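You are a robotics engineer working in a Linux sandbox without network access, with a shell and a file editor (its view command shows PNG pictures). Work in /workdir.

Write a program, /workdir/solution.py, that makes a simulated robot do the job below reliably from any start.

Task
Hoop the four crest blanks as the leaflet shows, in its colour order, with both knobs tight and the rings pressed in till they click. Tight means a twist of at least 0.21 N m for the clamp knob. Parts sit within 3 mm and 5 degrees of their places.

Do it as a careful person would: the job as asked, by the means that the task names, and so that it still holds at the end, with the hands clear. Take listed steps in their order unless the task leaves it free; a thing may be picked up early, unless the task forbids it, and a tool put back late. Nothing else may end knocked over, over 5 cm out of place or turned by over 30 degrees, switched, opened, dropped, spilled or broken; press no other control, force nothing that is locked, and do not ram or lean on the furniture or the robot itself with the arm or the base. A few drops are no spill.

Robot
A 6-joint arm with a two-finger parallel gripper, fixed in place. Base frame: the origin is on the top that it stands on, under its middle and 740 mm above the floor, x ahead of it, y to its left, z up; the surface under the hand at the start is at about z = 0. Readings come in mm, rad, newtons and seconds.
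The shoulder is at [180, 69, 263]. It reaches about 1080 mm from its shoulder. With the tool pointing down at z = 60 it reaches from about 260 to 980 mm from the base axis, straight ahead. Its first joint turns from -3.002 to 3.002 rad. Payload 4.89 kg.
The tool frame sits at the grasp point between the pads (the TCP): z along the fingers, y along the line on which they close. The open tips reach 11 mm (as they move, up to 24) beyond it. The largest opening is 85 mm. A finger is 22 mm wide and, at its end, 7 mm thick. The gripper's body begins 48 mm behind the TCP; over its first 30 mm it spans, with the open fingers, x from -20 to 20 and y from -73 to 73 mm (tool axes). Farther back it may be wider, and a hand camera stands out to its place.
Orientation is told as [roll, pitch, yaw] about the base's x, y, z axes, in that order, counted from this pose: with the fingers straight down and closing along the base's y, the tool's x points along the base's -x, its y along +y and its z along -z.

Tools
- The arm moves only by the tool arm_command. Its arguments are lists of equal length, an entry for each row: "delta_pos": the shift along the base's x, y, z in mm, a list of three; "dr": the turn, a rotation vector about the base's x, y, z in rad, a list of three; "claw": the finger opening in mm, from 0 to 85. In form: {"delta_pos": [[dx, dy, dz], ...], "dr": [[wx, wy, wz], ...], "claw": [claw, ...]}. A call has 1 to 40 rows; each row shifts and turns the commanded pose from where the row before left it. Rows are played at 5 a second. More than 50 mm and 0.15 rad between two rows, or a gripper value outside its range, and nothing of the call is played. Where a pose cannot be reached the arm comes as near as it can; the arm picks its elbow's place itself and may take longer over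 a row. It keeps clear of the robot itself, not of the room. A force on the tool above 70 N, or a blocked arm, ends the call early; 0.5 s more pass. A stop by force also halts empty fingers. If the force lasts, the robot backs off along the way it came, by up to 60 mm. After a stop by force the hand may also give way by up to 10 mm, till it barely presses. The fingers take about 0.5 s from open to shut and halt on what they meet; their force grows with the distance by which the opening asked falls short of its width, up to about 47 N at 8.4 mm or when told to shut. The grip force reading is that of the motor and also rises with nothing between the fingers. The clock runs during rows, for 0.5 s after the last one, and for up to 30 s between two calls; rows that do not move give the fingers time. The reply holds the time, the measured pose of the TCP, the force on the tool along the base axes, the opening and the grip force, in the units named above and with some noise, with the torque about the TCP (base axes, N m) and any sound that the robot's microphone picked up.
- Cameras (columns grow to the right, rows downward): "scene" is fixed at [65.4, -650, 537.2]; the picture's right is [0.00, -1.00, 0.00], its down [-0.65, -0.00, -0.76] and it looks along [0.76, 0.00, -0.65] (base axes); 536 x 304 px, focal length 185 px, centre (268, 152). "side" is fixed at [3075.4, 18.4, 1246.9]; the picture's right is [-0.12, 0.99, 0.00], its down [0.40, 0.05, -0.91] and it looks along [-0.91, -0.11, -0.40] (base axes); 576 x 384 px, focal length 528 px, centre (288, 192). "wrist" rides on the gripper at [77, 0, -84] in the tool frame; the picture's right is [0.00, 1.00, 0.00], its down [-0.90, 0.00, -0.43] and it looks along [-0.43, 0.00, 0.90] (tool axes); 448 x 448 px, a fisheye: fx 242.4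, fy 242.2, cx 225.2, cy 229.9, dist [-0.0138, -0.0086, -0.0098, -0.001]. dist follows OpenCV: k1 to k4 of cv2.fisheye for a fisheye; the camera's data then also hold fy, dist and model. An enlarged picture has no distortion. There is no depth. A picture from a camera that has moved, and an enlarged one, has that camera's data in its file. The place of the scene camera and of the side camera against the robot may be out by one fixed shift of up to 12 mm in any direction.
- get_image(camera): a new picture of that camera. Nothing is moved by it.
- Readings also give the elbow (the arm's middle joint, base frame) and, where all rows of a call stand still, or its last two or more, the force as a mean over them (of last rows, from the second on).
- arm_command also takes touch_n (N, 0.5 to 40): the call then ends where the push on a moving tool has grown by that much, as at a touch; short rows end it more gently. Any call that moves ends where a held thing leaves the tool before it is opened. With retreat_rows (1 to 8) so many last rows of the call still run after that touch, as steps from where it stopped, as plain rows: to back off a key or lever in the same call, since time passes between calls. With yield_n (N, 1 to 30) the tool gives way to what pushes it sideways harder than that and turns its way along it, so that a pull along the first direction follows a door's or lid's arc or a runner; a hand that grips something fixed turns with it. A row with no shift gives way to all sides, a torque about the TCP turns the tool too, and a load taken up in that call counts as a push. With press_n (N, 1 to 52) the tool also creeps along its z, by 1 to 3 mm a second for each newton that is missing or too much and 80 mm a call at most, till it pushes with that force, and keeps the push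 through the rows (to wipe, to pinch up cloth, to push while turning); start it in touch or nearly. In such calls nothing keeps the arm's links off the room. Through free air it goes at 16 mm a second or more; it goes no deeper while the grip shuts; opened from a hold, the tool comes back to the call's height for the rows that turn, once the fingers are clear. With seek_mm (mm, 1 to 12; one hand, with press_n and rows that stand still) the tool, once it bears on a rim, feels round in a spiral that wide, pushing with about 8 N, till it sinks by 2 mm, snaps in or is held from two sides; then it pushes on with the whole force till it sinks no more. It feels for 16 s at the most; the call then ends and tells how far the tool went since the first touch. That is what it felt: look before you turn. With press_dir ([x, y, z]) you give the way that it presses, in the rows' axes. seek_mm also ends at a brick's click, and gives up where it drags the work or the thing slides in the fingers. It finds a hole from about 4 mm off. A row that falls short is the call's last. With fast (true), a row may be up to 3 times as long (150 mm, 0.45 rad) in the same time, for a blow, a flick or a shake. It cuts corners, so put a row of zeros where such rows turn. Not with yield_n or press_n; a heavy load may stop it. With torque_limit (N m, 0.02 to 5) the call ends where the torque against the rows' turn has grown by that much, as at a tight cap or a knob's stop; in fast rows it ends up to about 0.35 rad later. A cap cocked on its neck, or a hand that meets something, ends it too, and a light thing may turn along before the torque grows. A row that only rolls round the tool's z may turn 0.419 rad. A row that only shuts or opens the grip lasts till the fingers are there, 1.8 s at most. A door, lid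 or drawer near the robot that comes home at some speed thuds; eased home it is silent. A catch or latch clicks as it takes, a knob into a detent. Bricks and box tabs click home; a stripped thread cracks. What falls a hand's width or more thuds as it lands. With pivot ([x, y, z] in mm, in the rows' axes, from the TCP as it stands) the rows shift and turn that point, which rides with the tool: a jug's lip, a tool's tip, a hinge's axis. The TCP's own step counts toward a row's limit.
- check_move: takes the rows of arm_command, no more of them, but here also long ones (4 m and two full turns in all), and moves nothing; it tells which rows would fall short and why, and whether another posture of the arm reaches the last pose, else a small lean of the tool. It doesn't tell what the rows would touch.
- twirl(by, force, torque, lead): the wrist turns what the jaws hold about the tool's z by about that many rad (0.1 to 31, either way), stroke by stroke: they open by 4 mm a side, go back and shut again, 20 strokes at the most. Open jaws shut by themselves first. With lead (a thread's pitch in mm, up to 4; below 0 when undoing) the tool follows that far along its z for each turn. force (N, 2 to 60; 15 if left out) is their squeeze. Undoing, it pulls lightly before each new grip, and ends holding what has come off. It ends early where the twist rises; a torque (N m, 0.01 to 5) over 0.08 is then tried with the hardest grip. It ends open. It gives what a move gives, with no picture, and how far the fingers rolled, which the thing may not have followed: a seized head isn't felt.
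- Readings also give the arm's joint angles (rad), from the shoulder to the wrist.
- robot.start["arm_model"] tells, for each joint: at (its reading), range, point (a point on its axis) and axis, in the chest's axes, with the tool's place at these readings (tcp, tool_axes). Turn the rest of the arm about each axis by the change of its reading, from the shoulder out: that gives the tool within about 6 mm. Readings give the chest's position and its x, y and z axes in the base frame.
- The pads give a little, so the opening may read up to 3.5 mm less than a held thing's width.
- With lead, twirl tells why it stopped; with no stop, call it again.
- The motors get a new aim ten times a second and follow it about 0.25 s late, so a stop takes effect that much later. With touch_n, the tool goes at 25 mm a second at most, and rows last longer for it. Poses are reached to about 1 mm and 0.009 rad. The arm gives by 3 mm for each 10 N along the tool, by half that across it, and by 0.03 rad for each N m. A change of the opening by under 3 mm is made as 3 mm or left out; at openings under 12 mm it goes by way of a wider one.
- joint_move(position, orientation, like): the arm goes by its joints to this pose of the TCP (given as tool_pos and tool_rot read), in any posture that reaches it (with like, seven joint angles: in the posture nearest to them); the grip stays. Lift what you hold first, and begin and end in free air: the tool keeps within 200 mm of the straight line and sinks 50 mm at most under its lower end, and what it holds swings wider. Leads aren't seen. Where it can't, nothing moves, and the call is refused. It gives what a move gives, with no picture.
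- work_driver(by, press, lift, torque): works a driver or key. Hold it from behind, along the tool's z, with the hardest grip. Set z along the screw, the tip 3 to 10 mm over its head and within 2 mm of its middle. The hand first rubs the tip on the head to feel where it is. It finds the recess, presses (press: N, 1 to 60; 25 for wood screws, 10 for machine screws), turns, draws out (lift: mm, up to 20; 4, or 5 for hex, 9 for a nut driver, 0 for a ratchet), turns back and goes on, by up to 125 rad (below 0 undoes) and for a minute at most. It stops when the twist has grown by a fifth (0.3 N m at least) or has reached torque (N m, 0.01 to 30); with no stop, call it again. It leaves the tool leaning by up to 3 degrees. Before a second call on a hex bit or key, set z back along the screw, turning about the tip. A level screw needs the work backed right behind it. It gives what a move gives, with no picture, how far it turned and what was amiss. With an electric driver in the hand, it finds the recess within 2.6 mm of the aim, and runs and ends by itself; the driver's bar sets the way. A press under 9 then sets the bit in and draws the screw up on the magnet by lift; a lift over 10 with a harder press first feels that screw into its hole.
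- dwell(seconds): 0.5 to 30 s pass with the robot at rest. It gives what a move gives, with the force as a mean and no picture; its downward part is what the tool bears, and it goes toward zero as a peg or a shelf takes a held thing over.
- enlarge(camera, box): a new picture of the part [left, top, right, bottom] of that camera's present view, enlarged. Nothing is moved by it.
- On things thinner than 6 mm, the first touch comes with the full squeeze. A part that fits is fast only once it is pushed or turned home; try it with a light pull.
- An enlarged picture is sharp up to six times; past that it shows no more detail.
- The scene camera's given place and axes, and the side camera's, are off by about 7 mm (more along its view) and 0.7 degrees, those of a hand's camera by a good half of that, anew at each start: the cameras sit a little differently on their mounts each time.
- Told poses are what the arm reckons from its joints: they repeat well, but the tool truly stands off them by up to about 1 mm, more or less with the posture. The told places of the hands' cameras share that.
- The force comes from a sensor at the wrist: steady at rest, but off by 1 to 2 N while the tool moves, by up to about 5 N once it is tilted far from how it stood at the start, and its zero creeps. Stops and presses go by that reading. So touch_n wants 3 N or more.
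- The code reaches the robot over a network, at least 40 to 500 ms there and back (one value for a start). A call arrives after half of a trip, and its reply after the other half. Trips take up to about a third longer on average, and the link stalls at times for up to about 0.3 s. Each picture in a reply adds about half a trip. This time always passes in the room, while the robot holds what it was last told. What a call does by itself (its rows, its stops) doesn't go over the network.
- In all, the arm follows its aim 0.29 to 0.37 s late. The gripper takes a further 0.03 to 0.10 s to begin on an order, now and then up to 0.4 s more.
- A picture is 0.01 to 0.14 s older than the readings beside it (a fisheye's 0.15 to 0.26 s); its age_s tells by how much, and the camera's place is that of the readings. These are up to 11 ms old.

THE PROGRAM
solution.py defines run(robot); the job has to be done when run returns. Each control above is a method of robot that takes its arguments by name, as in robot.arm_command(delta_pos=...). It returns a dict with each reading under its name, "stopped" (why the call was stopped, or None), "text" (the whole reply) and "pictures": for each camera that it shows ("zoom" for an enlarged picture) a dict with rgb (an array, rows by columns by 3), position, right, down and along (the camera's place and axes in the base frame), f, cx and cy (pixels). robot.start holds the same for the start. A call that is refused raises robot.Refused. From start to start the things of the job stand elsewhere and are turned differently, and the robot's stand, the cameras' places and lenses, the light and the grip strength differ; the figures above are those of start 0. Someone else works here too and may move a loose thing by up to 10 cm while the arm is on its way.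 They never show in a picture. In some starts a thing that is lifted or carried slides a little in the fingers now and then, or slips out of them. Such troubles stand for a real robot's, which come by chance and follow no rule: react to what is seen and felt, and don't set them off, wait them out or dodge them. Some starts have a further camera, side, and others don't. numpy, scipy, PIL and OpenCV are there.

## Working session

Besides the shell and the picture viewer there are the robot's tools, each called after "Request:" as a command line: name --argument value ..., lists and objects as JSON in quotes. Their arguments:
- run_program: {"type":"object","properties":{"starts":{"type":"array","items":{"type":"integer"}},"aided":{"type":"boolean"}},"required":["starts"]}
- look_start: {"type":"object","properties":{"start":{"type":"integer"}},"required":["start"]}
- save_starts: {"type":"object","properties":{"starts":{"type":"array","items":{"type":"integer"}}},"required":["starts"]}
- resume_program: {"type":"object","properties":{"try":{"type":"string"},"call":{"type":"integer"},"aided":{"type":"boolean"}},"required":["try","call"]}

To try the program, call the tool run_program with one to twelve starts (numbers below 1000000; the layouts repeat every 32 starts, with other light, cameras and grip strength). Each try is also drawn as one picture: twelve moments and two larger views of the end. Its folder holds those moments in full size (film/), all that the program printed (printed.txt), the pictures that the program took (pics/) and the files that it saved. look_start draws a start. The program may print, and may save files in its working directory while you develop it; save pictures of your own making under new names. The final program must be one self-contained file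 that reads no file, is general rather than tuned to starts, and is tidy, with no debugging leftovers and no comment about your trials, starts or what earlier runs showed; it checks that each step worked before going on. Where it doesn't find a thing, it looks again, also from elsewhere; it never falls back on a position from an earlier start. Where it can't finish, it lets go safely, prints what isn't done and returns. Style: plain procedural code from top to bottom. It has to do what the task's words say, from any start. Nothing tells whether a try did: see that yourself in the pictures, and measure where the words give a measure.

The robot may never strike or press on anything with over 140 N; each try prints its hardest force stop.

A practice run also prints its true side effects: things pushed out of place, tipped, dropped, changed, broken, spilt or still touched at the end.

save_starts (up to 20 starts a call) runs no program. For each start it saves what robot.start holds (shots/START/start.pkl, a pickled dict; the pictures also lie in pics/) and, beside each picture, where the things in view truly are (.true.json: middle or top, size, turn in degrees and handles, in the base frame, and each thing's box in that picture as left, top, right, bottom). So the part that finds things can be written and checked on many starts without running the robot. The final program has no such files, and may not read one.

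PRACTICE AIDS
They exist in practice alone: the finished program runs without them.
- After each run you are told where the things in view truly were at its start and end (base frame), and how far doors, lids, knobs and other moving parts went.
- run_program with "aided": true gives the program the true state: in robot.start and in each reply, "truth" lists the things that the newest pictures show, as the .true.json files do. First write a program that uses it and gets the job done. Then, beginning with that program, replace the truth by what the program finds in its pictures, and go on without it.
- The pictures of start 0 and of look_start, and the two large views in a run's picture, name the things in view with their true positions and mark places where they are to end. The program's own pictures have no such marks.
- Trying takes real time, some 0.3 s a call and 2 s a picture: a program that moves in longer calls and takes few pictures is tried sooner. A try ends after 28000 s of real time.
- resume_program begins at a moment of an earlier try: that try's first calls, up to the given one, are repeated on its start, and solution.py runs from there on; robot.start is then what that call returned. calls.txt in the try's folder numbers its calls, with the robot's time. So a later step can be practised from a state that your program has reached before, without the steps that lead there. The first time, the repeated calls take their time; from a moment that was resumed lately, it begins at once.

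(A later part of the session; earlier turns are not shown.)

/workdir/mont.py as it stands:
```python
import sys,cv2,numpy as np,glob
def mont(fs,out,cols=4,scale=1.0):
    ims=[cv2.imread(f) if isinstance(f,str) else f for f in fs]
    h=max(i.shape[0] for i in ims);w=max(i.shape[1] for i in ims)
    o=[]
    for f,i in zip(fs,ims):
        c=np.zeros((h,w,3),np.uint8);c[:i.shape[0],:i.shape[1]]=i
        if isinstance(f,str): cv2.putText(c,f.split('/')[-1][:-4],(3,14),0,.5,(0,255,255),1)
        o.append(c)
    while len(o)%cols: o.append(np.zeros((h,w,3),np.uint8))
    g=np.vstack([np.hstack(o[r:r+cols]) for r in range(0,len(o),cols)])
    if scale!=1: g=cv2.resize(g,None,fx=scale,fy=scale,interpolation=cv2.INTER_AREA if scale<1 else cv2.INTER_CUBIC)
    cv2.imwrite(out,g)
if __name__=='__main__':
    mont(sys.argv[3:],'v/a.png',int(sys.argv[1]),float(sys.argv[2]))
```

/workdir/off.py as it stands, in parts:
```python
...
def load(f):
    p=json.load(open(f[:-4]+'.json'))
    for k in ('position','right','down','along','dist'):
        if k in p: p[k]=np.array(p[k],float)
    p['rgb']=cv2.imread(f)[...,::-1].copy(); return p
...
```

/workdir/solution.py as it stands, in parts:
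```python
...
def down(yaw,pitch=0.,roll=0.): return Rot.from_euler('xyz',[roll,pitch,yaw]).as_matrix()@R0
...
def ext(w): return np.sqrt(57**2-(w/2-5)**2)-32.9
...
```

View /workdir/v/a.png

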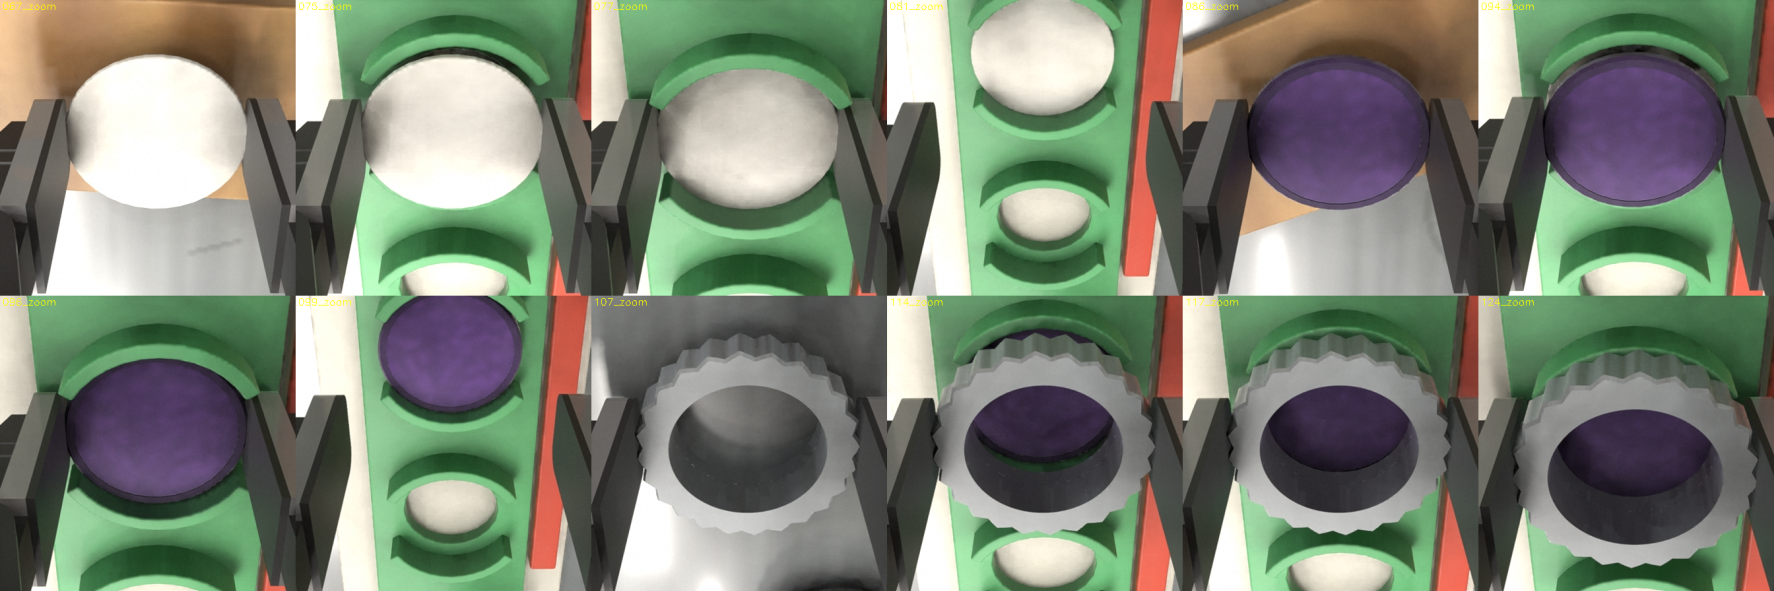

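```bash
cd /workdir; mkdir -p src
cat > src/a_head.py <<'E'
"""Hoops four crest blanks: frame onto the plate, two knobs, backings, blanks in the leaflet's order, rings.

Lengths are in mm and angles in rad. A pose is a pair (rotation matrix, position). The plate's and the
frame's own axes have x along them, y toward the fence and z up. A hand's yaw points from its camera to
its fingers.
"""
import itertools

import cv2
import numpy as np
from scipy import ndimage
from scipy.optimize import least_squares
from scipy.spatial.transform import Rotation

UP = np.array([0.0, 0.0, 1.0])
CAMERA_IN_HAND = np.array([-77.0, 0.0, 84.0])

PLATE_TOP, STUD_TOP, FENCE_TOP = 12.0, 25.0, 20.0
STUDS = [np.array([x, 12.0, 0.0]) for x in (-168.0, 168.0)]
SOCKETS = [np.array([x, 0.0, 0.0]) for x in (-102.0, -34.0, 34.0, 102.0)]
FRAME_THICK, COLLAR_TOP = 5.0, 15.0
FLOOR = PLATE_TOP + FRAME_THICK

state = {}


class Trouble(Exception):
    """A step that can't be finished."""

E
cat > src/b_geom.py <<'E'

# ---------------------------------------------------------------- geometry

def wrap(angle):
    return (angle + np.pi) % (2 * np.pi) - np.pi


def unit(vector):
    return vector / np.linalg.norm(vector, axis=-1, keepdims=True)


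def turn(yaw):
    return Rotation.from_rotvec(UP * yaw).as_matrix()


def yaw_of(rotation):
    return np.arctan2(rotation[1, 0] - rotation[0, 1], rotation[0, 0] + rotation[1, 1])


def lean_of(rotation):
    """The rotation vector of the tilt that is left when the yaw is taken out."""
    return Rotation.from_matrix(rotation @ turn(-yaw_of(rotation))).as_rotvec()


def tilt_of(rotation):
    return np.arccos(np.clip(rotation[2, 2], -1, 1))


def at_height(point, z):
    return np.array([point[0], point[1], z], float)


def gap(a, b):
    return np.hypot(a[0] - b[0], a[1] - b[1])


def outward(pose, points):
    return np.asarray(points, float) @ pose[0].T + pose[1]


def inward(pose, points):
    return (np.asarray(points, float) - pose[1]) @ pose[0]


def grid(xs, ys, z):
    x, y = np.meshgrid(xs, ys)
    return np.stack([x, y, np.full(x.shape, float(z))], -1)


def tip_reach(opening):
    """How far the finger tips stand beyond the TCP."""
    return np.sqrt(57.0 ** 2 - (opening / 2 - 5) ** 2) - 32.9

E
cat > src/c_move.py <<'E'

# ---------------------------------------------------------------- moving

def read_arm(model):
    """Takes the place of the first joint and the arm's measures from the robot's own model."""
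    points = np.array(model["point"], float)
    local = (points - points[0]) @ turn(model["at"][0])
    state["pivot"] = points[0]
    state["aside"] = local[6, 1]
    state["span"] = sum(np.linalg.norm((local[b] - local[a])[[0, 2]]) for a, b in ((2, 3), (3, 4)))
    state["shoulder"] = state["now"]["chest position"][2]


def hand():
    return Rotation.from_euler("xyz", state["now"]["tool_rot"]).as_matrix(), np.array(state["now"]["tool_pos"], float)


def heading(point):
    """The first joint's angle that puts the hand over this point."""
    x, y = (point - state["pivot"])[:2]
    return np.arctan2(y, x) - np.arcsin(min(1.0, state["aside"] / np.hypot(x, y)))


def farthest(z):
    """How far from the first joint the hand gets at this height, pointing down."""
    rise = z + 242 - state["shoulder"]
    return np.hypot(np.sqrt((state["span"] - 8) ** 2 - rise ** 2) + 100, state["aside"])


def within_reach(point, nearest=300.0):
    away = at_height(point - state["pivot"], 0)
    distance = np.clip(np.linalg.norm(away), nearest, farthest(point[2]) - 15)
    return at_height(state["pivot"] + unit(away) * distance, point[2])


def play(shifts, turns, **options):
    """Plays rows and keeps track of the commanded pose; after a stop that is the measured one."""
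    for first in range(0, len(shifts), 40):
        shift, spin = np.array(shifts[first:first + 40], float), np.array(turns[first:first + 40], float)
        reply = state["robot"].arm_command(delta_pos=shift.tolist(), dr=spin.tolist(),
                                           claw=[float(state["claw"])] * len(shift), **options)
        state["now"] = reply
        rotation, position = state["aim"]
        for step in spin:
            rotation = Rotation.from_rotvec(step).as_matrix() @ rotation
        state["aim"] = rotation, position + shift.sum(0)
        if reply["stopped"] or "press_n" in options or "out of reach" in reply["text"]:
            state["aim"] = hand()
            break
    return reply


def move(position, rotation=None, step=45.0, **options):
    """Goes in a straight line, turning the way that the last joint allows, and lets the arm settle."""
    start_rotation, start = state["aim"]
    rotation = start_rotation if rotation is None else rotation
    joints = state["now"]["joint angles"]
    wound = joints[0] - joints[6]
    yaw_from = wound + wrap(yaw_of(start_rotation) - wound)
    facing = joints[0] + wrap(heading(position) - joints[0])
    yaw_to = facing + wrap(yaw_of(rotation) - facing)
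    lean_from, lean_to = lean_of(start_rotation), lean_of(rotation)
    angle = abs(yaw_to - yaw_from) + np.linalg.norm(lean_to - lean_from)
    rows = int(max(1, np.ceil(np.linalg.norm(position - start) / step), np.ceil(angle / 0.14)))
    path = (Rotation.from_rotvec(np.linspace(lean_from, lean_to, rows + 1))
            * Rotation.from_rotvec(np.outer(np.linspace(yaw_from, yaw_to, rows + 1), UP)))
    rest = np.zeros((0 if options else 2, 3))
    return play(np.vstack([np.tile((position - start) / rows, (rows, 1)), rest]),
                np.vstack([(path[1:] * path[:-1].inv()).as_rotvec(), rest]), **options)


def set_claw(opening):
    state["claw"] = opening
    return play(np.zeros((3, 3)), np.zeros((3, 3)))

E
cat > src/d_pic.py <<'E'

# ---------------------------------------------------------------- pictures

def corrected(picture, mount):
    """The picture with the camera's place and axes set right by the error of its mount."""
    axes = np.array([picture["right"], picture["down"], picture["along"]], float)
    view = dict(picture)
    view["eye"] = np.asarray(picture["position"], float) + mount[:3] @ axes
    view["axes"] = Rotation.from_rotvec(-mount[3:]).as_matrix() @ axes
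    return view


def project(view, points):
    x, y, z = np.moveaxis((points - view["eye"]) @ view["axes"].T, -1, 0)
    if view.get("dist") is None:
        z = np.maximum(z, 1e-3)
        return np.stack([view["cx"] + view["f"] * x / z, view["cy"] + view["f"] * y / z], -1)
    side = np.hypot(x, y) + 1e-9
    angle = np.minimum(np.arctan2(side, z), 1.3)
    bent = angle * (1 + sum(k * angle ** (2 * i + 2) for i, k in enumerate(view["dist"]))) / side
    return np.stack([view["cx"] + view["f"] * x * bent, view["cy"] + view["fy"] * y * bent], -1)


def behind_hand(view, points):
    """Which of these points the gripper hides from its own camera."""
    eye = inward(view["hand"], view["eye"])
    ray = inward(view["hand"], points) - eye
    half, tip = view["opening"] / 2, -tip_reach(view["opening"])
    boxes = [((-42, -75, 46), (42, 75, 83))]
    for low, high in ((half - 0.5, half + 8), (-half - 8, -half + 0.5)):
        boxes.append(((-12, low, tip - 0.5), (12, high, tip + 40)))
    for low, high in ((half + 3, 75), (-75, -half - 3)):
        boxes.append(((-15, low, tip + 18), (15, high, 46)))
    boxes.append(((-21, -75, tip + 38), (21, 75, 46)))
    hidden = np.zeros(ray.shape[:-1], bool)
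    ray = np.where(np.abs(ray) < 1e-6, 1e-6, ray)
    for low, high in boxes:
        a, b = (np.array(low) - eye) / ray, (np.array(high) - eye) / ray
        enter, leave = np.minimum(a, b).max(-1), np.maximum(a, b).min(-1)
        hidden |= (enter < leave) & (enter < 1) & (leave > 0)
    return hidden


def in_sight(view, points):
    pixels = project(view, points)
    rows, columns = view["rgb"].shape[:2]
    inside = (pixels > 1).all(-1) & (pixels[..., 0] < columns - 2) & (pixels[..., 1] < rows - 2)
    if view.get("dist") is not None:
        inside &= np.hypot(pixels[..., 0] - view["cx"], pixels[..., 1] - view["cy"]) < 0.97 * view["f"]
    return inside & ~behind_hand(view, points)


def colours(view, points):
    """The picture's colours at a two-dimensional array of points in the room."""
    pixels = project(view, points).astype(np.float32)
    return cv2.remap(view["rgb"].astype(np.float32), pixels[..., 0], pixels[..., 1], cv2.INTER_LINEAR,
                     borderMode=cv2.BORDER_REPLICATE)


def as_view(picture):
    view = corrected(picture, state["mount"])
    view["hand"], view["opening"] = hand(), state["now"]["width"]
    return view


def wide_view():
    return as_view(state["robot"].get_image(camera="wrist")["pictures"]["wrist"])


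def close_view(point, radius):
    """An enlarged picture of the ball of this radius about the point."""
    rotation, position = hand()
    lens = dict(state["lens"], eye=position + rotation @ state["lens"]["eye"], axes=state["lens"]["axes"] @ rotation.T)
    middle = project(lens, point)
    half = np.clip(lens["f"] * radius / np.linalg.norm(point - lens["eye"]), 37, 150)
    middle = np.clip(middle, half, np.array(lens["rgb"].shape[1::-1]) - half - 1)
    box = [int(round(v)) for v in (*(middle - half), *(middle + half))]
    return as_view(state["robot"].enlarge(camera="wrist", box=box)["pictures"]["zoom"])


def redness(rgb):
    return (rgb[..., 0] - 2 * rgb[..., 1] + rgb[..., 2] - 2 * np.maximum(rgb[..., 2] - rgb[..., 1], 0)) / (rgb.mean(-1) + 20)


def greenness(rgb):
    return (rgb[..., 1] - np.maximum(rgb[..., 0], rgb[..., 2])) / (rgb.mean(-1) + 20)


def bars(mask, points, least):
    """The blobs of a mask over a grid of points, each as (middle, direction, length, width, its points)."""
    count, labels = cv2.connectedComponents(mask.astype(np.uint8))
    found = []
    for index in np.flatnonzero(np.bincount(labels.ravel(), minlength=count)[1:] >= least) + 1:
        spots = points[labels == index]
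        axes = np.linalg.svd(spots - spots.mean(0), full_matrices=False)[2][:2]
        low, high = np.percentile((spots - spots.mean(0)) @ axes.T, [0.5, 99.5], axis=0)
        found.append((spots.mean(0) + (low + high) / 2 @ axes, axes[0], *(high - low), spots))
    return found

E
cat > src/e_survey.py <<'E'

# ---------------------------------------------------------------- finding the plate

def plate_in(view):
    """The plate's pose from its red fence and the pale face beside it, or None."""
    steps = np.arange(-640, 641, 2.0)
    points = grid(steps + view["eye"][0], steps + view["eye"][1], FENCE_TOP - 2)
    seen = in_sight(view, points)
    for middle, along, length, width, _ in bars((redness(colours(view, points)) > 0.3) & seen, points, 150):
        if not (240 < length < 280 and width < 24):
            continue
        poses, paleness = [], []
        for sign in (1, -1):
            rotation = turn(np.arctan2(sign * along[1], sign * along[0]))
            poses.append((rotation, at_height(middle - rotation[:, 1] * 35, 0)))
            face = outward(poses[-1], grid(np.arange(-175, 176, 5), np.arange(-32, 19, 5), PLATE_TOP))
            shown = colours(view, face).min(-1)[in_sight(view, face)]
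            paleness.append(np.percentile(shown, 20) if len(shown) > 300 else np.nan)
        if max(paleness) > 140 and abs(paleness[0] - paleness[1]) > 25:
            return poses[int(np.argmax(paleness))]
    return None


def find_plate():
    """Looks down from where the hand stands, turning it, and then from round the base."""
    here = within_reach(at_height(hand()[1], 400))
    move(at_height(hand()[1], 400))
    facing = heading(here)
    stations = [(here, facing + swing) for swing in (0, 2.1, -2.1)]
    for swing in (0.5, -0.5, 1.0, -1.0, 1.6, -1.6):
        if abs(facing + swing) < 2.7:
            stations.append((state["pivot"] + turn(facing + swing) @ [560, state["aside"], 400], facing + swing))
    for position, yaw in stations:
        move(position, turn(yaw))
        plate = plate_in(wide_view())
        if plate is not None:
            return plate
    raise Trouble("the plate with the red fence was not found")

E
cat > src/z_dev0.py <<'E'

def run(robot):
    state.update(robot=robot, now=robot.start, claw=85.0, mount=np.zeros(6))
    state["aim"] = hand()
    read_arm(robot.start["arm_model"])
    lens = corrected(robot.start["pictures"]["wrist"], state["mount"])
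    state["lens"] = dict(lens, eye=inward(hand(), lens["eye"]), axes=lens["axes"] @ hand()[0])
    plate = find_plate()
    state["plate"] = plate
    toward = turn(yaw_of(plate[0]) + np.pi / 2)
    move(within_reach(outward(plate, [0, -40, 380])), toward)
    for x in (0, -260, 260):
        move(within_reach(outward(plate, [x, -20, 260])), toward)
        wide_view()
    move(within_reach(outward(plate, [100, 20, 260])), toward)
    close_view(outward(plate, [130, 210, 60]), 130)
    move(within_reach(outward(plate, [0, 60, 330])), turn(yaw_of(toward) + np.pi))
    wide_view()
    print("plate", plate[1].round(), np.degrees(yaw_of(plate[0])).round(1))
E
cat > src/dev.py <<'E'

# ---- dev harness
import pickle as _pk, builtins as _bi
_LOG = open('log.txt', 'w')
def print(*a): _bi.print(f"[{state['now']['t']:.0f}]", *a, file=_LOG, flush=True)
np.set_printoptions(suppress=True, precision=2, linewidth=200)
_views = []
_as_view = as_view
def as_view(picture):
    v = _as_view(picture); v['call'] = _n[0]; v['truth'] = _truth[0]; _views.append(v)
    return v
_n = [0]; _truth = [None]
_CALLS = open('calls.log', 'w')
class _Spy:
    def __init__(s, r): s.r = r; s.start = r.start; s.Refused = r.Refused; _truth[0] = r.start.get('truth')
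    def __getattr__(s, name):
        f = getattr(s.r, name)
        def g(**k):
            r = f(**k); _n[0] += 1
            if r.get('truth'): _truth[0] = r['truth']
            o = {a: b for a, b in k.items() if a not in ('delta_pos', 'dr', 'claw')}
            if 'tool_pos' in r:
                skip = ('t', 'tool_pos', 'tool_rot', 'ft_force', 'ft_torque', 'width', 'finger_force', 'joint angles', 'elbow', 'chest position', 'chest axes', 'mean force', "joints allow a turn about the tool's z of")
                extra = ' '.join(l[:110] for l in r['text'].split('\n') if l.split(':')[0] not in skip)
                d = np.sum(k['delta_pos'], 0).round(1).tolist() if 'delta_pos' in k else ''
                _bi.print(_n[0], r['t'], name[:5], o or '', d, k.get('claw', [''])[-1], '>', r['tool_pos'], r['tool_rot'], 'F', r.get('mean force', r['ft_force']), 'Tz', r['ft_torque'][2], 'w', r['width'], r['finger_force'], extra, file=_CALLS, flush=True)
            else:
                _bi.print(_n[0], name, o, r['text'][:100] if name == 'check_move' else '', file=_CALLS, flush=True)
            return r
        return g
_run = run
def run(robot):
    try:
        _run(_Spy(robot))
    finally:
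        _pk.dump(dict(views=_views, state={k: v for k, v in state.items() if k != 'robot'}, truth0=robot.start.get('truth')), open('dump.pkl', 'wb'))
E
cat src/[a-e]_*.py src/z_dev0.py src/dev.py > solution.py
cat src/[a-e]_*.py > core.py
python3 - <<'E'
import pickle,core,numpy as np,time
from core import *
for i in range(16):
    s=pickle.load(open(f'shots/{i}/start.pkl','rb'))
    state.update(now=s,mount=np.zeros(6)); read_arm(s['arm_model'])
    t=time.time();p=plate_in(as_view(s['pictures']['wrist']))
    print(i,None if p is None else (p[1].round().tolist(),np.degrees(yaw_of(p[0])).round(1)),round(time.time()-t,1),end='; ')
print({k:state[k] for k in ('pivot','aside','span','shoulder')},farthest(60))
E
```

```text
0 ([552.0, -228.0, 0.0], np.float64(0.2)) 0.3; 1 ([322.0, -553.0, 0.0], np.float64(89.8)) 0.2; 2 ([543.0, 91.0, 0.0], np.float64(45.1)) 0.2; 3 None 0.2; 4 ([325.0, -548.0, 0.0], np.float64(90.1)) 0.2; 5 None 0.2; 6 None 0.2; 7 ([491.0, -278.0, 0.0], np.float64(0.6)) 0.2; 8 ([544.0, -275.0, 0.0], np.float64(-0.3)) 0.2; 9 None 0.2; 10 None 0.2; 11 ([497.0, -274.0, 0.0], np.float64(0.3)) 0.2; 12 ([320.0, -551.0, 0.0], np.float64(89.5)) 0.2; 13 None 0.2; 14 ([618.0, 170.0, 0.0], np.float64(45.5)) 0.2; 15 ([549.0, -220.0, 0.0], np.float64(-0.6)) 0.2; {'pivot': array([60.,  0.,  0.]), 'aside': np.float64(133.9902059575091), 'span': np.float64(817.1353949552113), 'shoulder': 263.2} 918.0353692456677
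```

Request:
run_program --starts '[0,1,2,3,4,5,6,7]' --aided true

```text
start 0: the program ran to its end; ended at 26 s after 14 calls; force stops 0; side effects: none; picture: runs/009_start0/film.png
truly, at the start (base frame, mm): crest frame middle [533.0, -75.0, 20.0], turned 163.0 degrees; backing disc middle [189.0, -390.0, 20.0], turned -13.0 degrees; crest blank middle [817.0, -149.0, 21.0], turned -7.0 degrees; backing disc middle [206.0, -317.0, 20.0], turned -13.0 degrees; crest blank middle [798.0, -298.0, 21.0], turned -7.0 degrees; backing disc middle [223.0, -244.0, 20.0], turned -13.0 degrees; crest blank middle [826.0, -74.0, 21.0], turned -7.0 degrees; backing disc middle [240.0, -171.0, 20.0], turned -13.0 degrees; crest blank middle [807.0, -223.0, 21.0], turned -7.0 degrees; clamp knob middle [486.0, -364.0, 11.0], turned -105.0 degrees; clamp knob middle [918.0, -327.0, 11.0], turned -78.0 degrees; hoop ring middle [402.0, -326.0, 7.0], turned -15.0 degrees; hoop ring middle [564.0, -327.0, 7.0], turned 20.0 degrees; hoop ring middle [816.0, -397.0, 7.0], turned -83.0 degrees; hoop ring middle [685.0, -305.0, 7.0], turned 127.0 degrees; backing board middle [214.0, -281.0, 10.0], turned -13.0 degrees
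truly, at the end (base frame, mm): crest frame middle [533.0, -75.0, 20.0], turned 163.0 degrees; backing disc middle [189.0, -390.0, 20.0], turned -13.0 degrees; crest blank middle [817.0, -149.0, 21.0], turned -7.0 degrees; backing disc middle [206.0, -317.0, 20.0], turned -13.0 degrees; crest blank middle [798.0, -298.0, 21.0], turned -7.0 degrees; backing disc middle [223.0, -244.0, 20.0], turned -13.0 degrees; crest blank middle [826.0, -74.0, 21.0], turned -7.0 degrees; backing disc middle [240.0, -171.0, 20.0], turned -13.0 degrees; crest blank middle [807.0, -223.0, 21.0], turned -7.0 degrees; clamp knob middle [486.0, -364.0, 11.0], turned -105.0 degrees; clamp knob middle [918.0, -327.0, 11.0], turned -78.0 degrees; hoop ring middle [402.0, -326.0, 7.0], turned -15.0 degrees; hoop ring middle [564.0, -327.0, 7.0], turned 20.0 degrees; hoop ring middle [816.0, -397.0, 7.0], turned -83.0 degrees; hoop ring middle [685.0, -305.0, 7.0], turned 127.0 degrees; frame rest middle [524.0, -100.0, 6.0], turned -17.0 degrees

start 1: the program ran to its end; ended at 26 s after 14 calls; force stops 0; side effects: none; picture: runs/009_start1/film.png
truly, at the start (base frame, mm): crest frame middle [165.0, -602.0, 20.0], turned -99.0 degrees; backing disc middle [389.0, -851.0, 20.0], turned 94.0 degrees; crest blank middle [197.0, -283.0, 21.0], turned 96.0 degrees; backing disc middle [314.0, -856.0, 20.0], turned 94.0 degrees; crest blank middle [346.0, -268.0, 21.0], turned 96.0 degrees; backing disc middle [239.0, -860.0, 20.0], turned 94.0 degrees; crest blank middle [123.0, -291.0, 21.0], turned 96.0 degrees; backing disc middle [164.0, -865.0, 20.0], turned 94.0 degrees; crest blank middle [272.0, -276.0, 21.0], turned 96.0 degrees; clamp knob middle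 [402.0, -586.0, 11.0], turned -127.0 degrees; clamp knob middle [380.0, -138.0, 11.0], turned 57.0 degrees; hoop ring middle [408.0, -747.0, 7.0], turned 145.0 degrees; hoop ring middle [491.0, -606.0, 7.0], turned -26.0 degrees; hoop ring middle [491.0, -412.0, 7.0], turned 15.0 degrees; hoop ring middle [405.0, -437.0, 7.0], turned -97.0 degrees; hooping leaflet middle [-37.0, -642.0, 133.0], turned 90.0 degrees
truly, at the end (base frame, mm): crest frame middle [165.0, -602.0, 20.0], turned -99.0 degrees; backing disc middle [389.0, -851.0, 20.0], turned 94.0 degrees; crest blank middle [197.0, -283.0, 21.0], turned 96.0 degrees; backing disc middle [314.0, -856.0, 20.0], turned 94.0 degrees; crest blank middle [346.0, -268.0, 21.0], turned 96.0 degrees; backing disc middle [239.0, -860.0, 20.0], turned 94.0 degrees; crest blank middle [123.0, -291.0, 21.0], turned 96.0 degrees; backing disc middle [164.0, -865.0, 20.0], turned 94.0 degrees; crest blank middle [272.0, -276.0, 21.0], turned 96.0 degrees; clamp knob middle [402.0, -586.0, 11.0], turned -127.0 degrees; clamp knob middle [380.0, -138.0, 11.0], turned 57.0 degrees; hoop ring middle [408.0, -747.0, 7.0], turned 145.0 degrees; hoop ring middle [491.0, -606.0, 7.0], turned -26.0 degrees; hoop ring middle [491.0, -412.0, 7.0], turned 15.0 degrees; hoop ring middle [405.0, -437.0, 7.0], turned -97.0 degrees; frame rest middle [169.0, -561.0, 6.0], turned 95.0 degrees

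start 2: the program ran to its end; ended at 23 s after 14 calls; force stops 0; side effects: none; picture: runs/009_start2/film.png
truly, at the start (base frame, mm): crest frame middle [449.0, 214.0, 20.0], turned -136.0 degrees; backing disc middle [431.0, -211.0, 20.0], turned 49.0 degrees; crest blank middle [748.0, 381.0, 21.0], turned 46.0 degrees; backing disc middle [375.0, -161.0, 20.0], turned 49.0 degrees; crest blank middle [855.0, 276.0, 21.0], turned 46.0 degrees; backing disc middle [319.0, -111.0, 20.0], turned 49.0 degrees; crest blank middle [694.0, 433.0, 21.0], turned 46.0 degrees; backing disc middle [263.0, -62.0, 20.0], turned 49.0 degrees; crest blank middle [802.0, 328.0, 21.0], turned 46.0 degrees; clamp knob middle [511.0, -172.0, 11.0], turned -124.0 degrees; clamp knob middle [779.0, 219.0, 11.0], turned 152.0 degrees; hoop ring middle [218.0, -203.0, 7.0], turned 172.0 degrees; hoop ring middle [556.0, -5.0, 7.0], turned -66.0 degrees; hoop ring middle [734.0, 166.0, 7.0], turned -148.0 degrees; hoop ring middle [663.0, 9.0, 7.0], turned -89.0 degrees; frame rest middle [495.0, 243.0, 6.0], turned 51.0 degrees
truly, at the end (base frame, mm): crest frame middle [449.0, 214.0, 20.0], turned -136.0 degrees; backing disc middle [431.0, -211.0, 20.0], turned 49.0 degrees; crest blank middle [748.0, 381.0, 21.0], turned 46.0 degrees; backing disc middle [375.0, -161.0, 20.0], turned 49.0 degrees; crest blank middle [855.0, 276.0, 21.0], turned 46.0 degrees; backing disc middle [319.0, -111.0, 20.0], turned 49.0 degrees; crest blank middle [694.0, 433.0, 21.0], turned 46.0 degrees; backing disc middle [263.0, -62.0, 20.0], turned 49.0 degrees; crest blank middle [802.0, 328.0, 21.0], turned 46.0 degrees; clamp knob middle [511.0, -172.0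, 11.0], turned -124.0 degrees; clamp knob middle [779.0, 219.0, 11.0], turned 152.0 degrees; hoop ring middle [218.0, -203.0, 7.0], turned 172.0 degrees; hoop ring middle [556.0, -5.0, 7.0], turned -66.0 degrees; hoop ring middle [734.0, 166.0, 7.0], turned -148.0 degrees; hoop ring middle [663.0, 9.0, 7.0], turned -89.0 degrees; frame rest middle [495.0, 243.0, 6.0], turned 51.0 degrees

start 3: the program ran to its end; ended at 30 s after 14 calls; force stops 0; side effects: none; picture: runs/009_start3/film.png
truly, at the start (base frame, mm): crest frame middle [556.0, -147.0, 19.0], turned 164.0 degrees; backing disc middle [236.0, -383.0, 20.0], turned 0.0 degrees; crest blank middle [904.0, -233.0, 21.0], turned -18.0 degrees; backing disc middle [236.0, -308.0, 20.0], turned 0.0 degrees; crest blank middle [857.0, -375.0, 21.0], turned -18.0 degrees; backing disc middle [236.0, -233.0, 20.0], turned 0.0 degrees; crest blank middle [928.0, -162.0, 21.0], turned -18.0 degrees; backing disc middle [237.0, -158.0, 20.0], turned 0.0 degrees; crest blank middle [881.0, -304.0, 21.0], turned -18.0 degrees; clamp knob middle [312.0, -189.0, 11.0], turned 24.0 degrees; clamp knob middle [471.0, -354.0, 11.0], turned -12.0 degrees; hoop ring middle [681.0, -441.0, 7.0], turned 154.0 degrees; hoop ring middle [333.0, -345.0, 7.0], turned -47.0 degrees; hoop ring middle [580.0, -436.0, 7.0], turned 3.0 degrees; hoop ring middle [772.0, -420.0, 7.0], turned 11.0 degrees; backing board middle [236.0, -271.0, 10.0], turned 0.0 degrees
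truly, at the end (base frame, mm): crest frame middle [556.0, -147.0, 19.0], turned 164.0 degrees; backing disc middle [236.0, -383.0, 20.0], turned 0.0 degrees; crest blank middle [904.0, -233.0, 21.0], turned -18.0 degrees; backing disc middle [236.0, -308.0, 20.0], turned 0.0 degrees; crest blank middle [857.0, -375.0, 21.0], turned -18.0 degrees; backing disc middle [236.0, -233.0, 20.0], turned 0.0 degrees; crest blank middle [928.0, -162.0, 21.0], turned -18.0 degrees; backing disc middle [237.0, -158.0, 20.0], turned 0.0 degrees; crest blank middle [881.0, -304.0, 21.0], turned -18.0 degrees; clamp knob middle [312.0, -189.0, 11.0], turned 24.0 degrees; clamp knob middle [471.0, -354.0, 11.0], turned -12.0 degrees; hoop ring middle [681.0, -441.0, 7.0], turned 154.0 degrees; hoop ring middle [333.0, -345.0, 7.0], turned -47.0 degrees; hoop ring middle [580.0, -436.0, 7.0], turned 3.0 degrees; hoop ring middle [772.0, -420.0, 7.0], turned 11.0 degrees; frame rest middle [535.0, -113.0, 6.0], turned -16.0 degrees

start 4: the program ran to its end; ended at 25 s after 14 calls; force stops 0; side effects: none; picture: runs/009_start4/film.png
truly, at the start (base frame, mm): crest frame middle [159.0, -526.0, 16.0], turned 88.0 degrees; backing disc middle [436.0, -914.0, 20.0], turned 80.0 degrees; crest blank middle [282.0, -250.0, 21.0], turned 84.0 degrees; backing disc middle [362.0, -902.0, 20.0], turned 80.0 degrees; crest blank middle [431.0, -265.0, 21.0], turned 84.0 degrees; backing disc middle [288.0, -890.0, 20.0], turned 80.0 degrees; crest blank middle [207.0, -243.0, 21.0], turned 84.0 degrees; backing disc middle [214.0, -877.0, 20.0], turned 80.0 degrees; crest blank middle [357.0, -258.0, 21.0], turned 84.0 degrees; clamp knob middle [151.0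, -791.0, 11.0], turned -171.0 degrees; clamp knob middle [499.0, -518.0, 11.0], turned 106.0 degrees; hoop ring middle [455.0, -686.0, 7.0], turned 36.0 degrees; hoop ring middle [399.0, -579.0, 7.0], turned -44.0 degrees; hoop ring middle [305.0, -792.0, 7.0], turned 91.0 degrees; hoop ring middle [474.0, -392.0, 7.0], turned 103.0 degrees; blank board middle [319.0, -254.0, 10.0], turned 84.0 degrees
truly, at the end (base frame, mm): crest frame middle [159.0, -526.0, 16.0], turned 88.0 degrees; backing disc middle [436.0, -914.0, 20.0], turned 80.0 degrees; crest blank middle [282.0, -250.0, 21.0], turned 84.0 degrees; backing disc middle [362.0, -902.0, 20.0], turned 80.0 degrees; crest blank middle [431.0, -265.0, 21.0], turned 84.0 degrees; backing disc middle [288.0, -890.0, 20.0], turned 80.0 degrees; crest blank middle [207.0, -243.0, 21.0], turned 84.0 degrees; backing disc middle [214.0, -877.0, 20.0], turned 80.0 degrees; crest blank middle [357.0, -258.0, 21.0], turned 84.0 degrees; clamp knob middle [151.0, -791.0, 11.0], turned -171.0 degrees; clamp knob middle [499.0, -518.0, 11.0], turned 106.0 degrees; hoop ring middle [455.0, -686.0, 7.0], turned 36.0 degrees; hoop ring middle [399.0, -579.0, 7.0], turned -44.0 degrees; hoop ring middle [305.0, -792.0, 7.0], turned 91.0 degrees; hoop ring middle [474.0, -392.0, 7.0], turned 103.0 degrees; frame rest middle [202.0, -593.0, 6.0], turned 93.0 degrees

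start 5: the program ran to its end; ended at 33 s after 14 calls; force stops 0; side effects: none; picture: runs/009_start5/film.png
truly, at the start (base frame, mm): crest frame middle [234.0, 578.0, 20.0], turned -136.0 degrees; backing disc middle [313.0, 888.0, 20.0], turned -140.0 degrees; crest blank middle [-62.0, 420.0, 21.0], turned -106.0 degrees; backing disc middle [361.0, 830.0, 20.0], turned -140.0 degrees; crest blank middle [-206.0, 461.0, 21.0], turned -106.0 degrees; backing disc middle [409.0, 772.0, 20.0], turned -140.0 degrees; crest blank middle [11.0, 400.0, 21.0], turned -106.0 degrees; backing disc middle [457.0, 715.0, 20.0], turned -140.0 degrees; crest blank middle [-134.0, 440.0, 21.0], turned -106.0 degrees; clamp knob middle [424.0, 876.0, 11.0], turned -66.0 degrees; clamp knob middle [77.0, 671.0, 11.0], turned -72.0 degrees; hoop ring middle [162.0, 755.0, 7.0], turned -96.0 degrees; hoop ring middle [89.0, 814.0, 7.0], turned -49.0 degrees; hoop ring middle [37.0, 735.0, 7.0], turned 161.0 degrees; hoop ring middle [-33.0, 609.0, 7.0], turned -140.0 degrees; blank board middle [-98.0, 430.0, 10.0], turned -106.0 degrees
truly, at the end (base frame, mm): crest frame middle [234.0, 578.0, 20.0], turned -136.0 degrees; backing disc middle [313.0, 888.0, 20.0], turned -140.0 degrees; crest blank middle [-62.0, 420.0, 21.0], turned -106.0 degrees; backing disc middle [361.0, 830.0, 20.0], turned -140.0 degrees; crest blank middle [-206.0, 461.0, 21.0], turned -106.0 degrees; backing disc middle [409.0, 772.0, 20.0], turned -140.0 degrees; crest blank middle [11.0, 400.0, 21.0], turned -106.0 degrees; backing disc middle [457.0, 715.0, 20.0], turned -140.0 degrees; crest blank middle [-134.0, 440.0, 21.0], turned -106.0 degrees; clamp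 knob middle [424.0, 876.0, 11.0], turned -66.0 degrees; clamp knob middle [77.0, 671.0, 11.0], turned -72.0 degrees; hoop ring middle [162.0, 755.0, 7.0], turned -96.0 degrees; hoop ring middle [89.0, 814.0, 7.0], turned -49.0 degrees; hoop ring middle [37.0, 735.0, 7.0], turned 161.0 degrees; hoop ring middle [-33.0, 609.0, 7.0], turned -140.0 degrees; frame rest middle [231.0, 541.0, 6.0], turned -135.0 degrees

start 6: the program ran to its end; ended at 30 s after 14 calls; force stops 0; side effects: none; picture: runs/009_start6/film.png
truly, at the start (base frame, mm): crest frame middle [242.0, 453.0, 18.0], turned 48.0 degrees; backing disc middle [357.0, 854.0, 20.0], turned -158.0 degrees; crest blank middle [-67.0, 398.0, 21.0], turned -128.0 degrees; backing disc middle [385.0, 785.0, 20.0], turned -158.0 degrees; crest blank middle [-185.0, 491.0, 21.0], turned -128.0 degrees; backing disc middle [414.0, 715.0, 20.0], turned -158.0 degrees; crest blank middle [-8.0, 352.0, 21.0], turned -128.0 degrees; backing disc middle [442.0, 646.0, 20.0], turned -158.0 degrees; crest blank middle [-126.0, 445.0, 21.0], turned -128.0 degrees; clamp knob middle [20.0, 587.0, 11.0], turned 82.0 degrees; clamp knob middle [-93.0, 538.0, 11.0], turned 88.0 degrees; hoop ring middle [183.0, 748.0, 7.0], turned -149.0 degrees; hoop ring middle [80.0, 648.0, 7.0], turned 167.0 degrees; hoop ring middle [-59.0, 682.0, 7.0], turned 47.0 degrees; hoop ring middle [143.0, 852.0, 7.0], turned -45.0 degrees; blank board middle [-96.0, 421.0, 10.0], turned -128.0 degrees
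truly, at the end (base frame, mm): crest frame middle [242.0, 453.0, 18.0], turned 48.0 degrees; backing disc middle [357.0, 854.0, 20.0], turned -158.0 degrees; crest blank middle [-67.0, 398.0, 21.0], turned -128.0 degrees; backing disc middle [385.0, 785.0, 20.0], turned -158.0 degrees; crest blank middle [-185.0, 491.0, 21.0], turned -128.0 degrees; backing disc middle [414.0, 715.0, 20.0], turned -158.0 degrees; crest blank middle [-8.0, 352.0, 21.0], turned -128.0 degrees; backing disc middle [442.0, 646.0, 20.0], turned -158.0 degrees; crest blank middle [-126.0, 445.0, 21.0], turned -128.0 degrees; clamp knob middle [20.0, 587.0, 11.0], turned 82.0 degrees; clamp knob middle [-93.0, 538.0, 11.0], turned 88.0 degrees; hoop ring middle [183.0, 748.0, 7.0], turned -149.0 degrees; hoop ring middle [80.0, 648.0, 7.0], turned 167.0 degrees; hoop ring middle [-59.0, 682.0, 7.0], turned 47.0 degrees; hoop ring middle [143.0, 852.0, 7.0], turned -45.0 degrees; frame rest middle [222.0, 494.0, 6.0], turned -127.0 degrees

start 7: the program ran to its end; ended at 25 s after 14 calls; force stops 0; side effects: none; picture: runs/009_start7/film.png
truly, at the start (base frame, mm): crest frame middle [563.0, -170.0, 20.0], turned 174.0 degrees; backing disc middle [166.0, -404.0, 20.0], turned -19.0 degrees; crest blank middle [800.0, -258.0, 21.0], turned 0.0 degrees; backing disc middle [190.0, -333.0, 20.0], turned -19.0 degrees; crest blank middle [800.0, -408.0, 21.0], turned 0.0 degrees; backing disc middle [214.0, -262.0, 20.0], turned -19.0 degrees; crest blank middle [800.0, -183.0, 21.0], turned 0.0 degrees; backing disc middle [238.0, -191.0, 20.0], turned -19.0 degrees; crest blank middle [800.0, -333.0, 21.0], turned 0.0 degrees; clamp knob middle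 [323.0, -374.0, 11.0], turned 105.0 degrees; clamp knob middle [918.0, -211.0, 11.0], turned -76.0 degrees; hoop ring middle [434.0, -346.0, 7.0], turned -97.0 degrees; hoop ring middle [545.0, -446.0, 7.0], turned 118.0 degrees; hoop ring middle [556.0, -350.0, 7.0], turned -178.0 degrees; hoop ring middle [694.0, -346.0, 7.0], turned 173.0 degrees; hooping leaflet middle [478.0, -2.0, 133.0], turned 0.0 degrees
truly, at the end (base frame, mm): crest frame middle [563.0, -170.0, 20.0], turned 174.0 degrees; backing disc middle [166.0, -404.0, 20.0], turned -19.0 degrees; crest blank middle [800.0, -258.0, 21.0], turned 0.0 degrees; backing disc middle [190.0, -333.0, 20.0], turned -19.0 degrees; crest blank middle [800.0, -408.0, 21.0], turned 0.0 degrees; backing disc middle [214.0, -262.0, 20.0], turned -19.0 degrees; crest blank middle [800.0, -183.0, 21.0], turned 0.0 degrees; backing disc middle [238.0, -191.0, 20.0], turned -19.0 degrees; crest blank middle [800.0, -333.0, 21.0], turned 0.0 degrees; clamp knob middle [323.0, -374.0, 11.0], turned 105.0 degrees; clamp knob middle [918.0, -211.0, 11.0], turned -76.0 degrees; hoop ring middle [434.0, -346.0, 7.0], turned -97.0 degrees; hoop ring middle [545.0, -446.0, 7.0], turned 118.0 degrees; hoop ring middle [556.0, -350.0, 7.0], turned -178.0 degrees; hoop ring middle [694.0, -346.0, 7.0], turned 173.0 degrees; hooping leaflet middle [480.0, -3.0, 133.0], turned 0.0 degrees
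```

```bash
cd /workdir; cat runs/009_start*/log.txt | tr '\n' ' '; echo; head -4 runs/009_start7/calls.log | cut -c1-200; python3 - <<'E'
import pickle,cv2,numpy as np
from mont import mont
o=[]
for s in (0,1,5,7):
    d=pickle.load(open(f'runs/009_start{s}/dump.pkl','rb'))
    o+=[v['rgb'][...,::-1].copy() for v in d['views'][-5:]][::1]
mont([o[i] for i in (0,1,2,3,4,8,9,13,14,18,19,15)],'v/a.png',4)
E
```

```text
[26] plate [ 547. -228.    0.] -0.0 [26] plate [ 322. -548.    0.] 89.7 [23] plate [543.  91.   0.] 45.0 [29] plate [ 547. -265.    0.] 0.0 [25] plate [ 326. -546.    0.] 90.0 [32] plate [151. 615.   0.] -134.6 [30] plate [164. 615.   0.] -135.6 [25] plate [ 487. -278.    0.] 0.3 
1 1.8 arm_c  [0.0, 0.0, 122.6] 85.0 > [518.2, 49.8, 400.1] [0.0, 0.0, 0.0] F [-0.85, 0.39, 0.56] Tz 0.0 w 85.3 0.0 
2 3.4 arm_c  [0.0, 0.0, 0.0] 85.0 > [518.2, 49.8, 400.0] [0.0, 0.0, -0.188] F [0.02, 0.04, -0.35] Tz -0.01 w 85.3 0.1 
3 get_image {'camera': 'wrist'} 
4 7.7 arm_c  [-30.9, -367.7, -20.0] 85.0 > [486.5, -318.2, 380.3] [0.002, 0.002, 1.574] F [-0.07, -0.06, 0.76] Tz 0.02 w 85.3 0.1 
```

View /workdir/v/a.png

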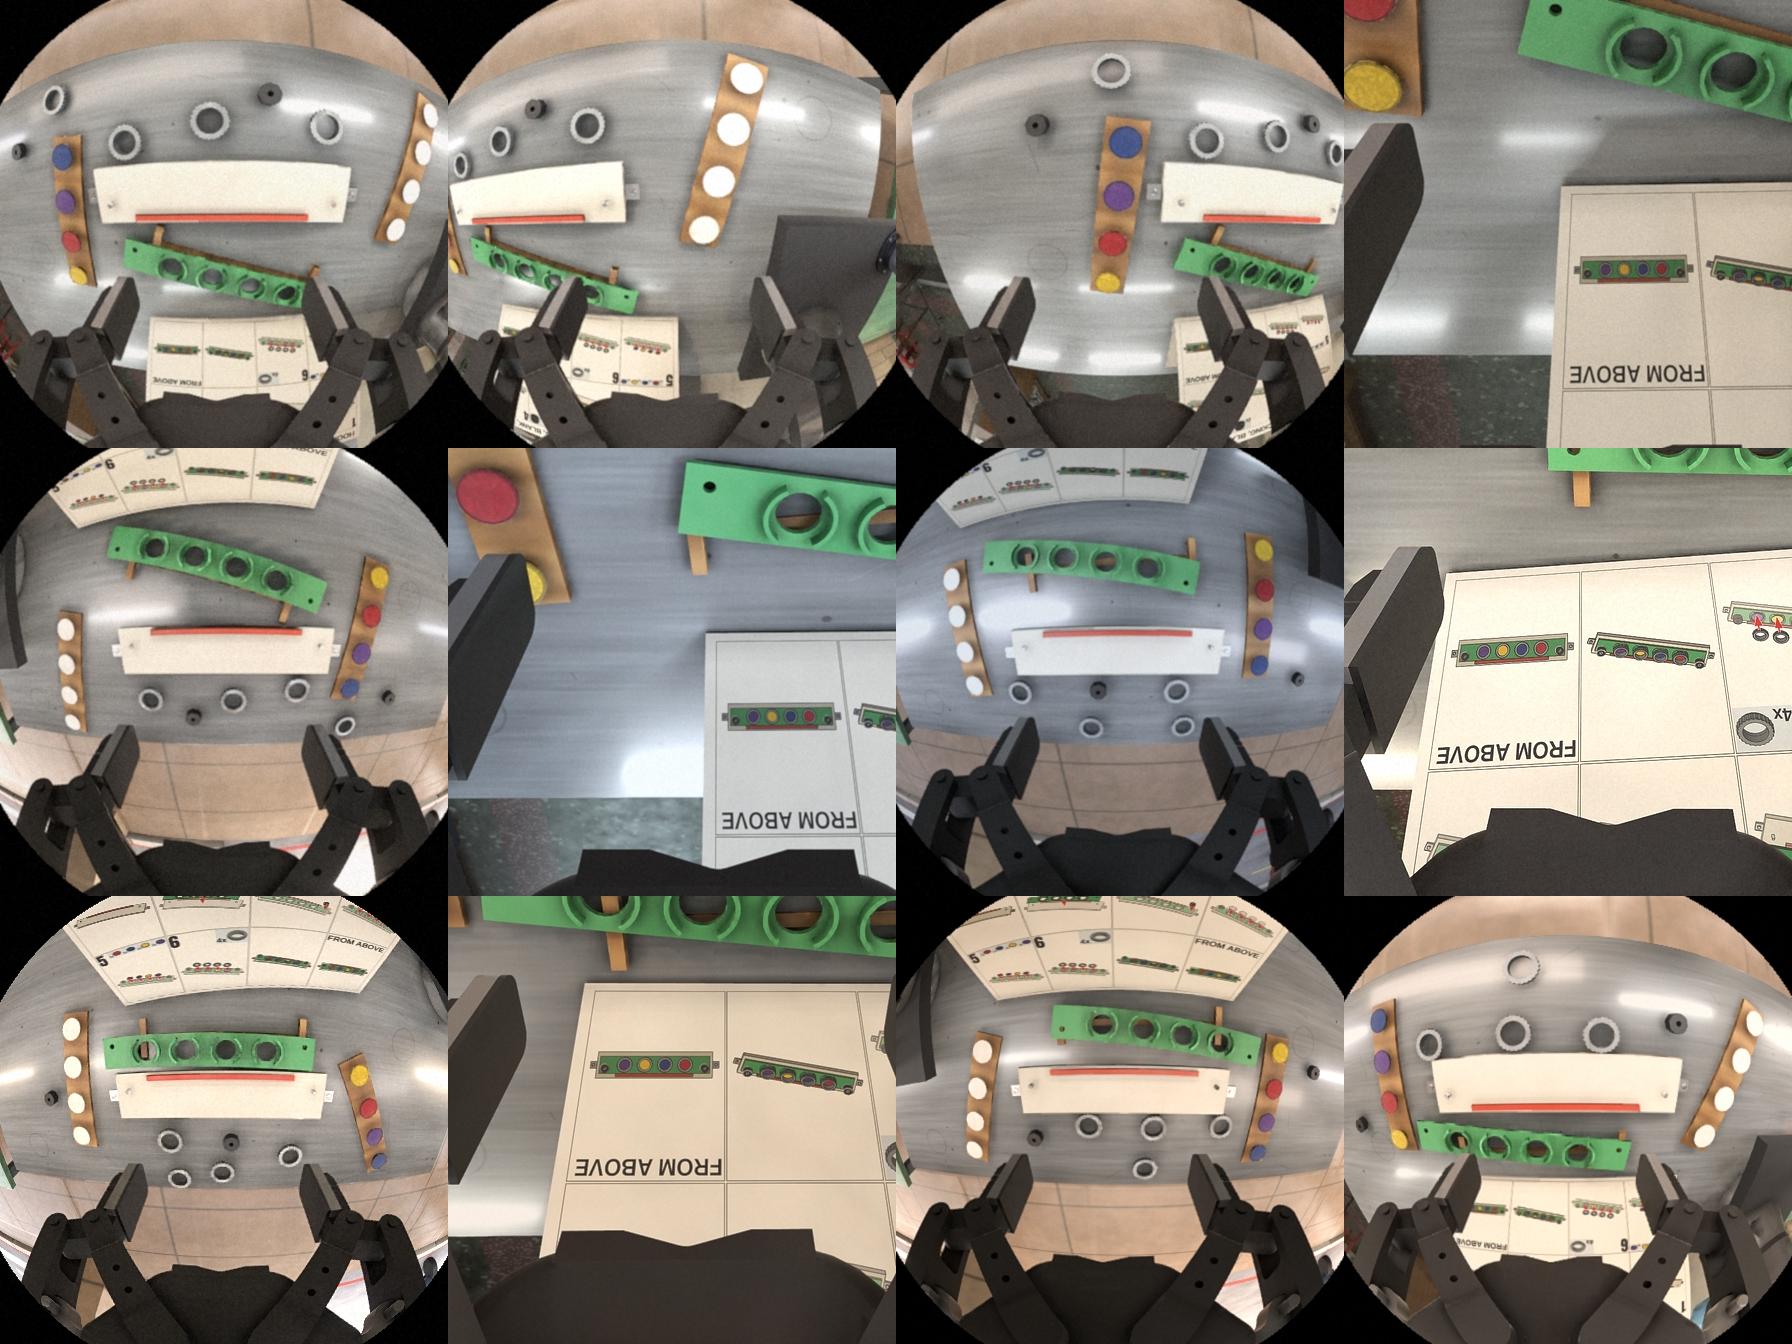

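```bash
cd /workdir
python3 - <<'E'
import pickle,cv2,numpy as np
from core import *
from mont import mont
np.set_printoptions(suppress=True,precision=1)
o=[]
for s,c,yaw in ((7,[480,-3,0],0),(1,[-37,-642,0],np.pi/2)):
    d=pickle.load(open(f'runs/009_start{s}/dump.pkl','rb'))
    L=np.radians(20)
    R=turn(yaw)@Rotation.from_rotvec([np.pi/2-L,0,0]).as_matrix()
    pose=(R,np.array(c)+turn(yaw)@[0,-96.5,0])
    for v in d['views'][-2:]:
        g=grid(np.arange(-230,230,.6),np.arange(200,-10,-.6),0)
        P=outward(pose,g);im=colours(v,P);m=in_sight(v,P)
        for b in bars(cv2.dilate(((greenness(im)>.12)&m).astype(np.uint8),np.ones((5,5))),g,200): print(s,b[0],b[1].round(2),round(b[2]),round(b[3]))
        im[~m]*=.5
        o.append(im.clip(0,255).astype(np.uint8)[...,::-1].copy())
mont(o,'v/a.png',2)
E
```

```text
7 [87.  60.3  0. ] [ 1.  -0.1  0. ] 23 6
7 [128.5  58.4   0. ] [ 1.  -0.1  0. ] 16 9
7 [145.4  58.4   0. ] [ 1.  -0.1  0. ] 10 9
7 [159.7  58.3   0. ] [ 1.  -0.1  0. ] 11 9
7 [173.4  58.4   0. ] [ 1.  -0.1  0. ] 11 9
7 [190.2  58.6   0. ] [1.  0.1 0. ] 16 9
7 [  9.1 107.6   0. ] [ 1.  -0.1  0. ] 12 10
7 [65.1 94.1  0. ] [ 0.8 -0.6  0. ] 14 11
7 [101.   92.2   0. ] [-0.3 -0.9 -0. ] 13 12
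7 [157.4  91.1   0. ] [ 0.6 -0.8 -0. ] 14 10
1 [20.8 93.   0. ] [1.  0.1 0. ] 15 12
1 [37.3 90.1  0. ] [-0.2 -1.  -0. ] 12 9
1 [51.2 87.3  0. ] [-0.1 -1.  -0. ] 12 8
1 [63.1 84.5  0. ] [-0.1 -1.  -0. ] 10 9
1 [81.  80.5  0. ] [ 0.9 -0.5  0. ] 16 13
1 [117.9  79.8   0. ] [-0.4 -0.9 -0. ] 18 14
1 [177.3  80.1   0. ] [ 0.5 -0.9 -0. ] 17 14
1 [148.   79.7   0. ] [ 0.2 -1.  -0. ] 14 7
1 [161.1  79.7   0. ] [ 0.1 -1.  -0. ] 14 7
1 [134.1  79.7   0. ] [ 0. -1. -0.] 13 6
```

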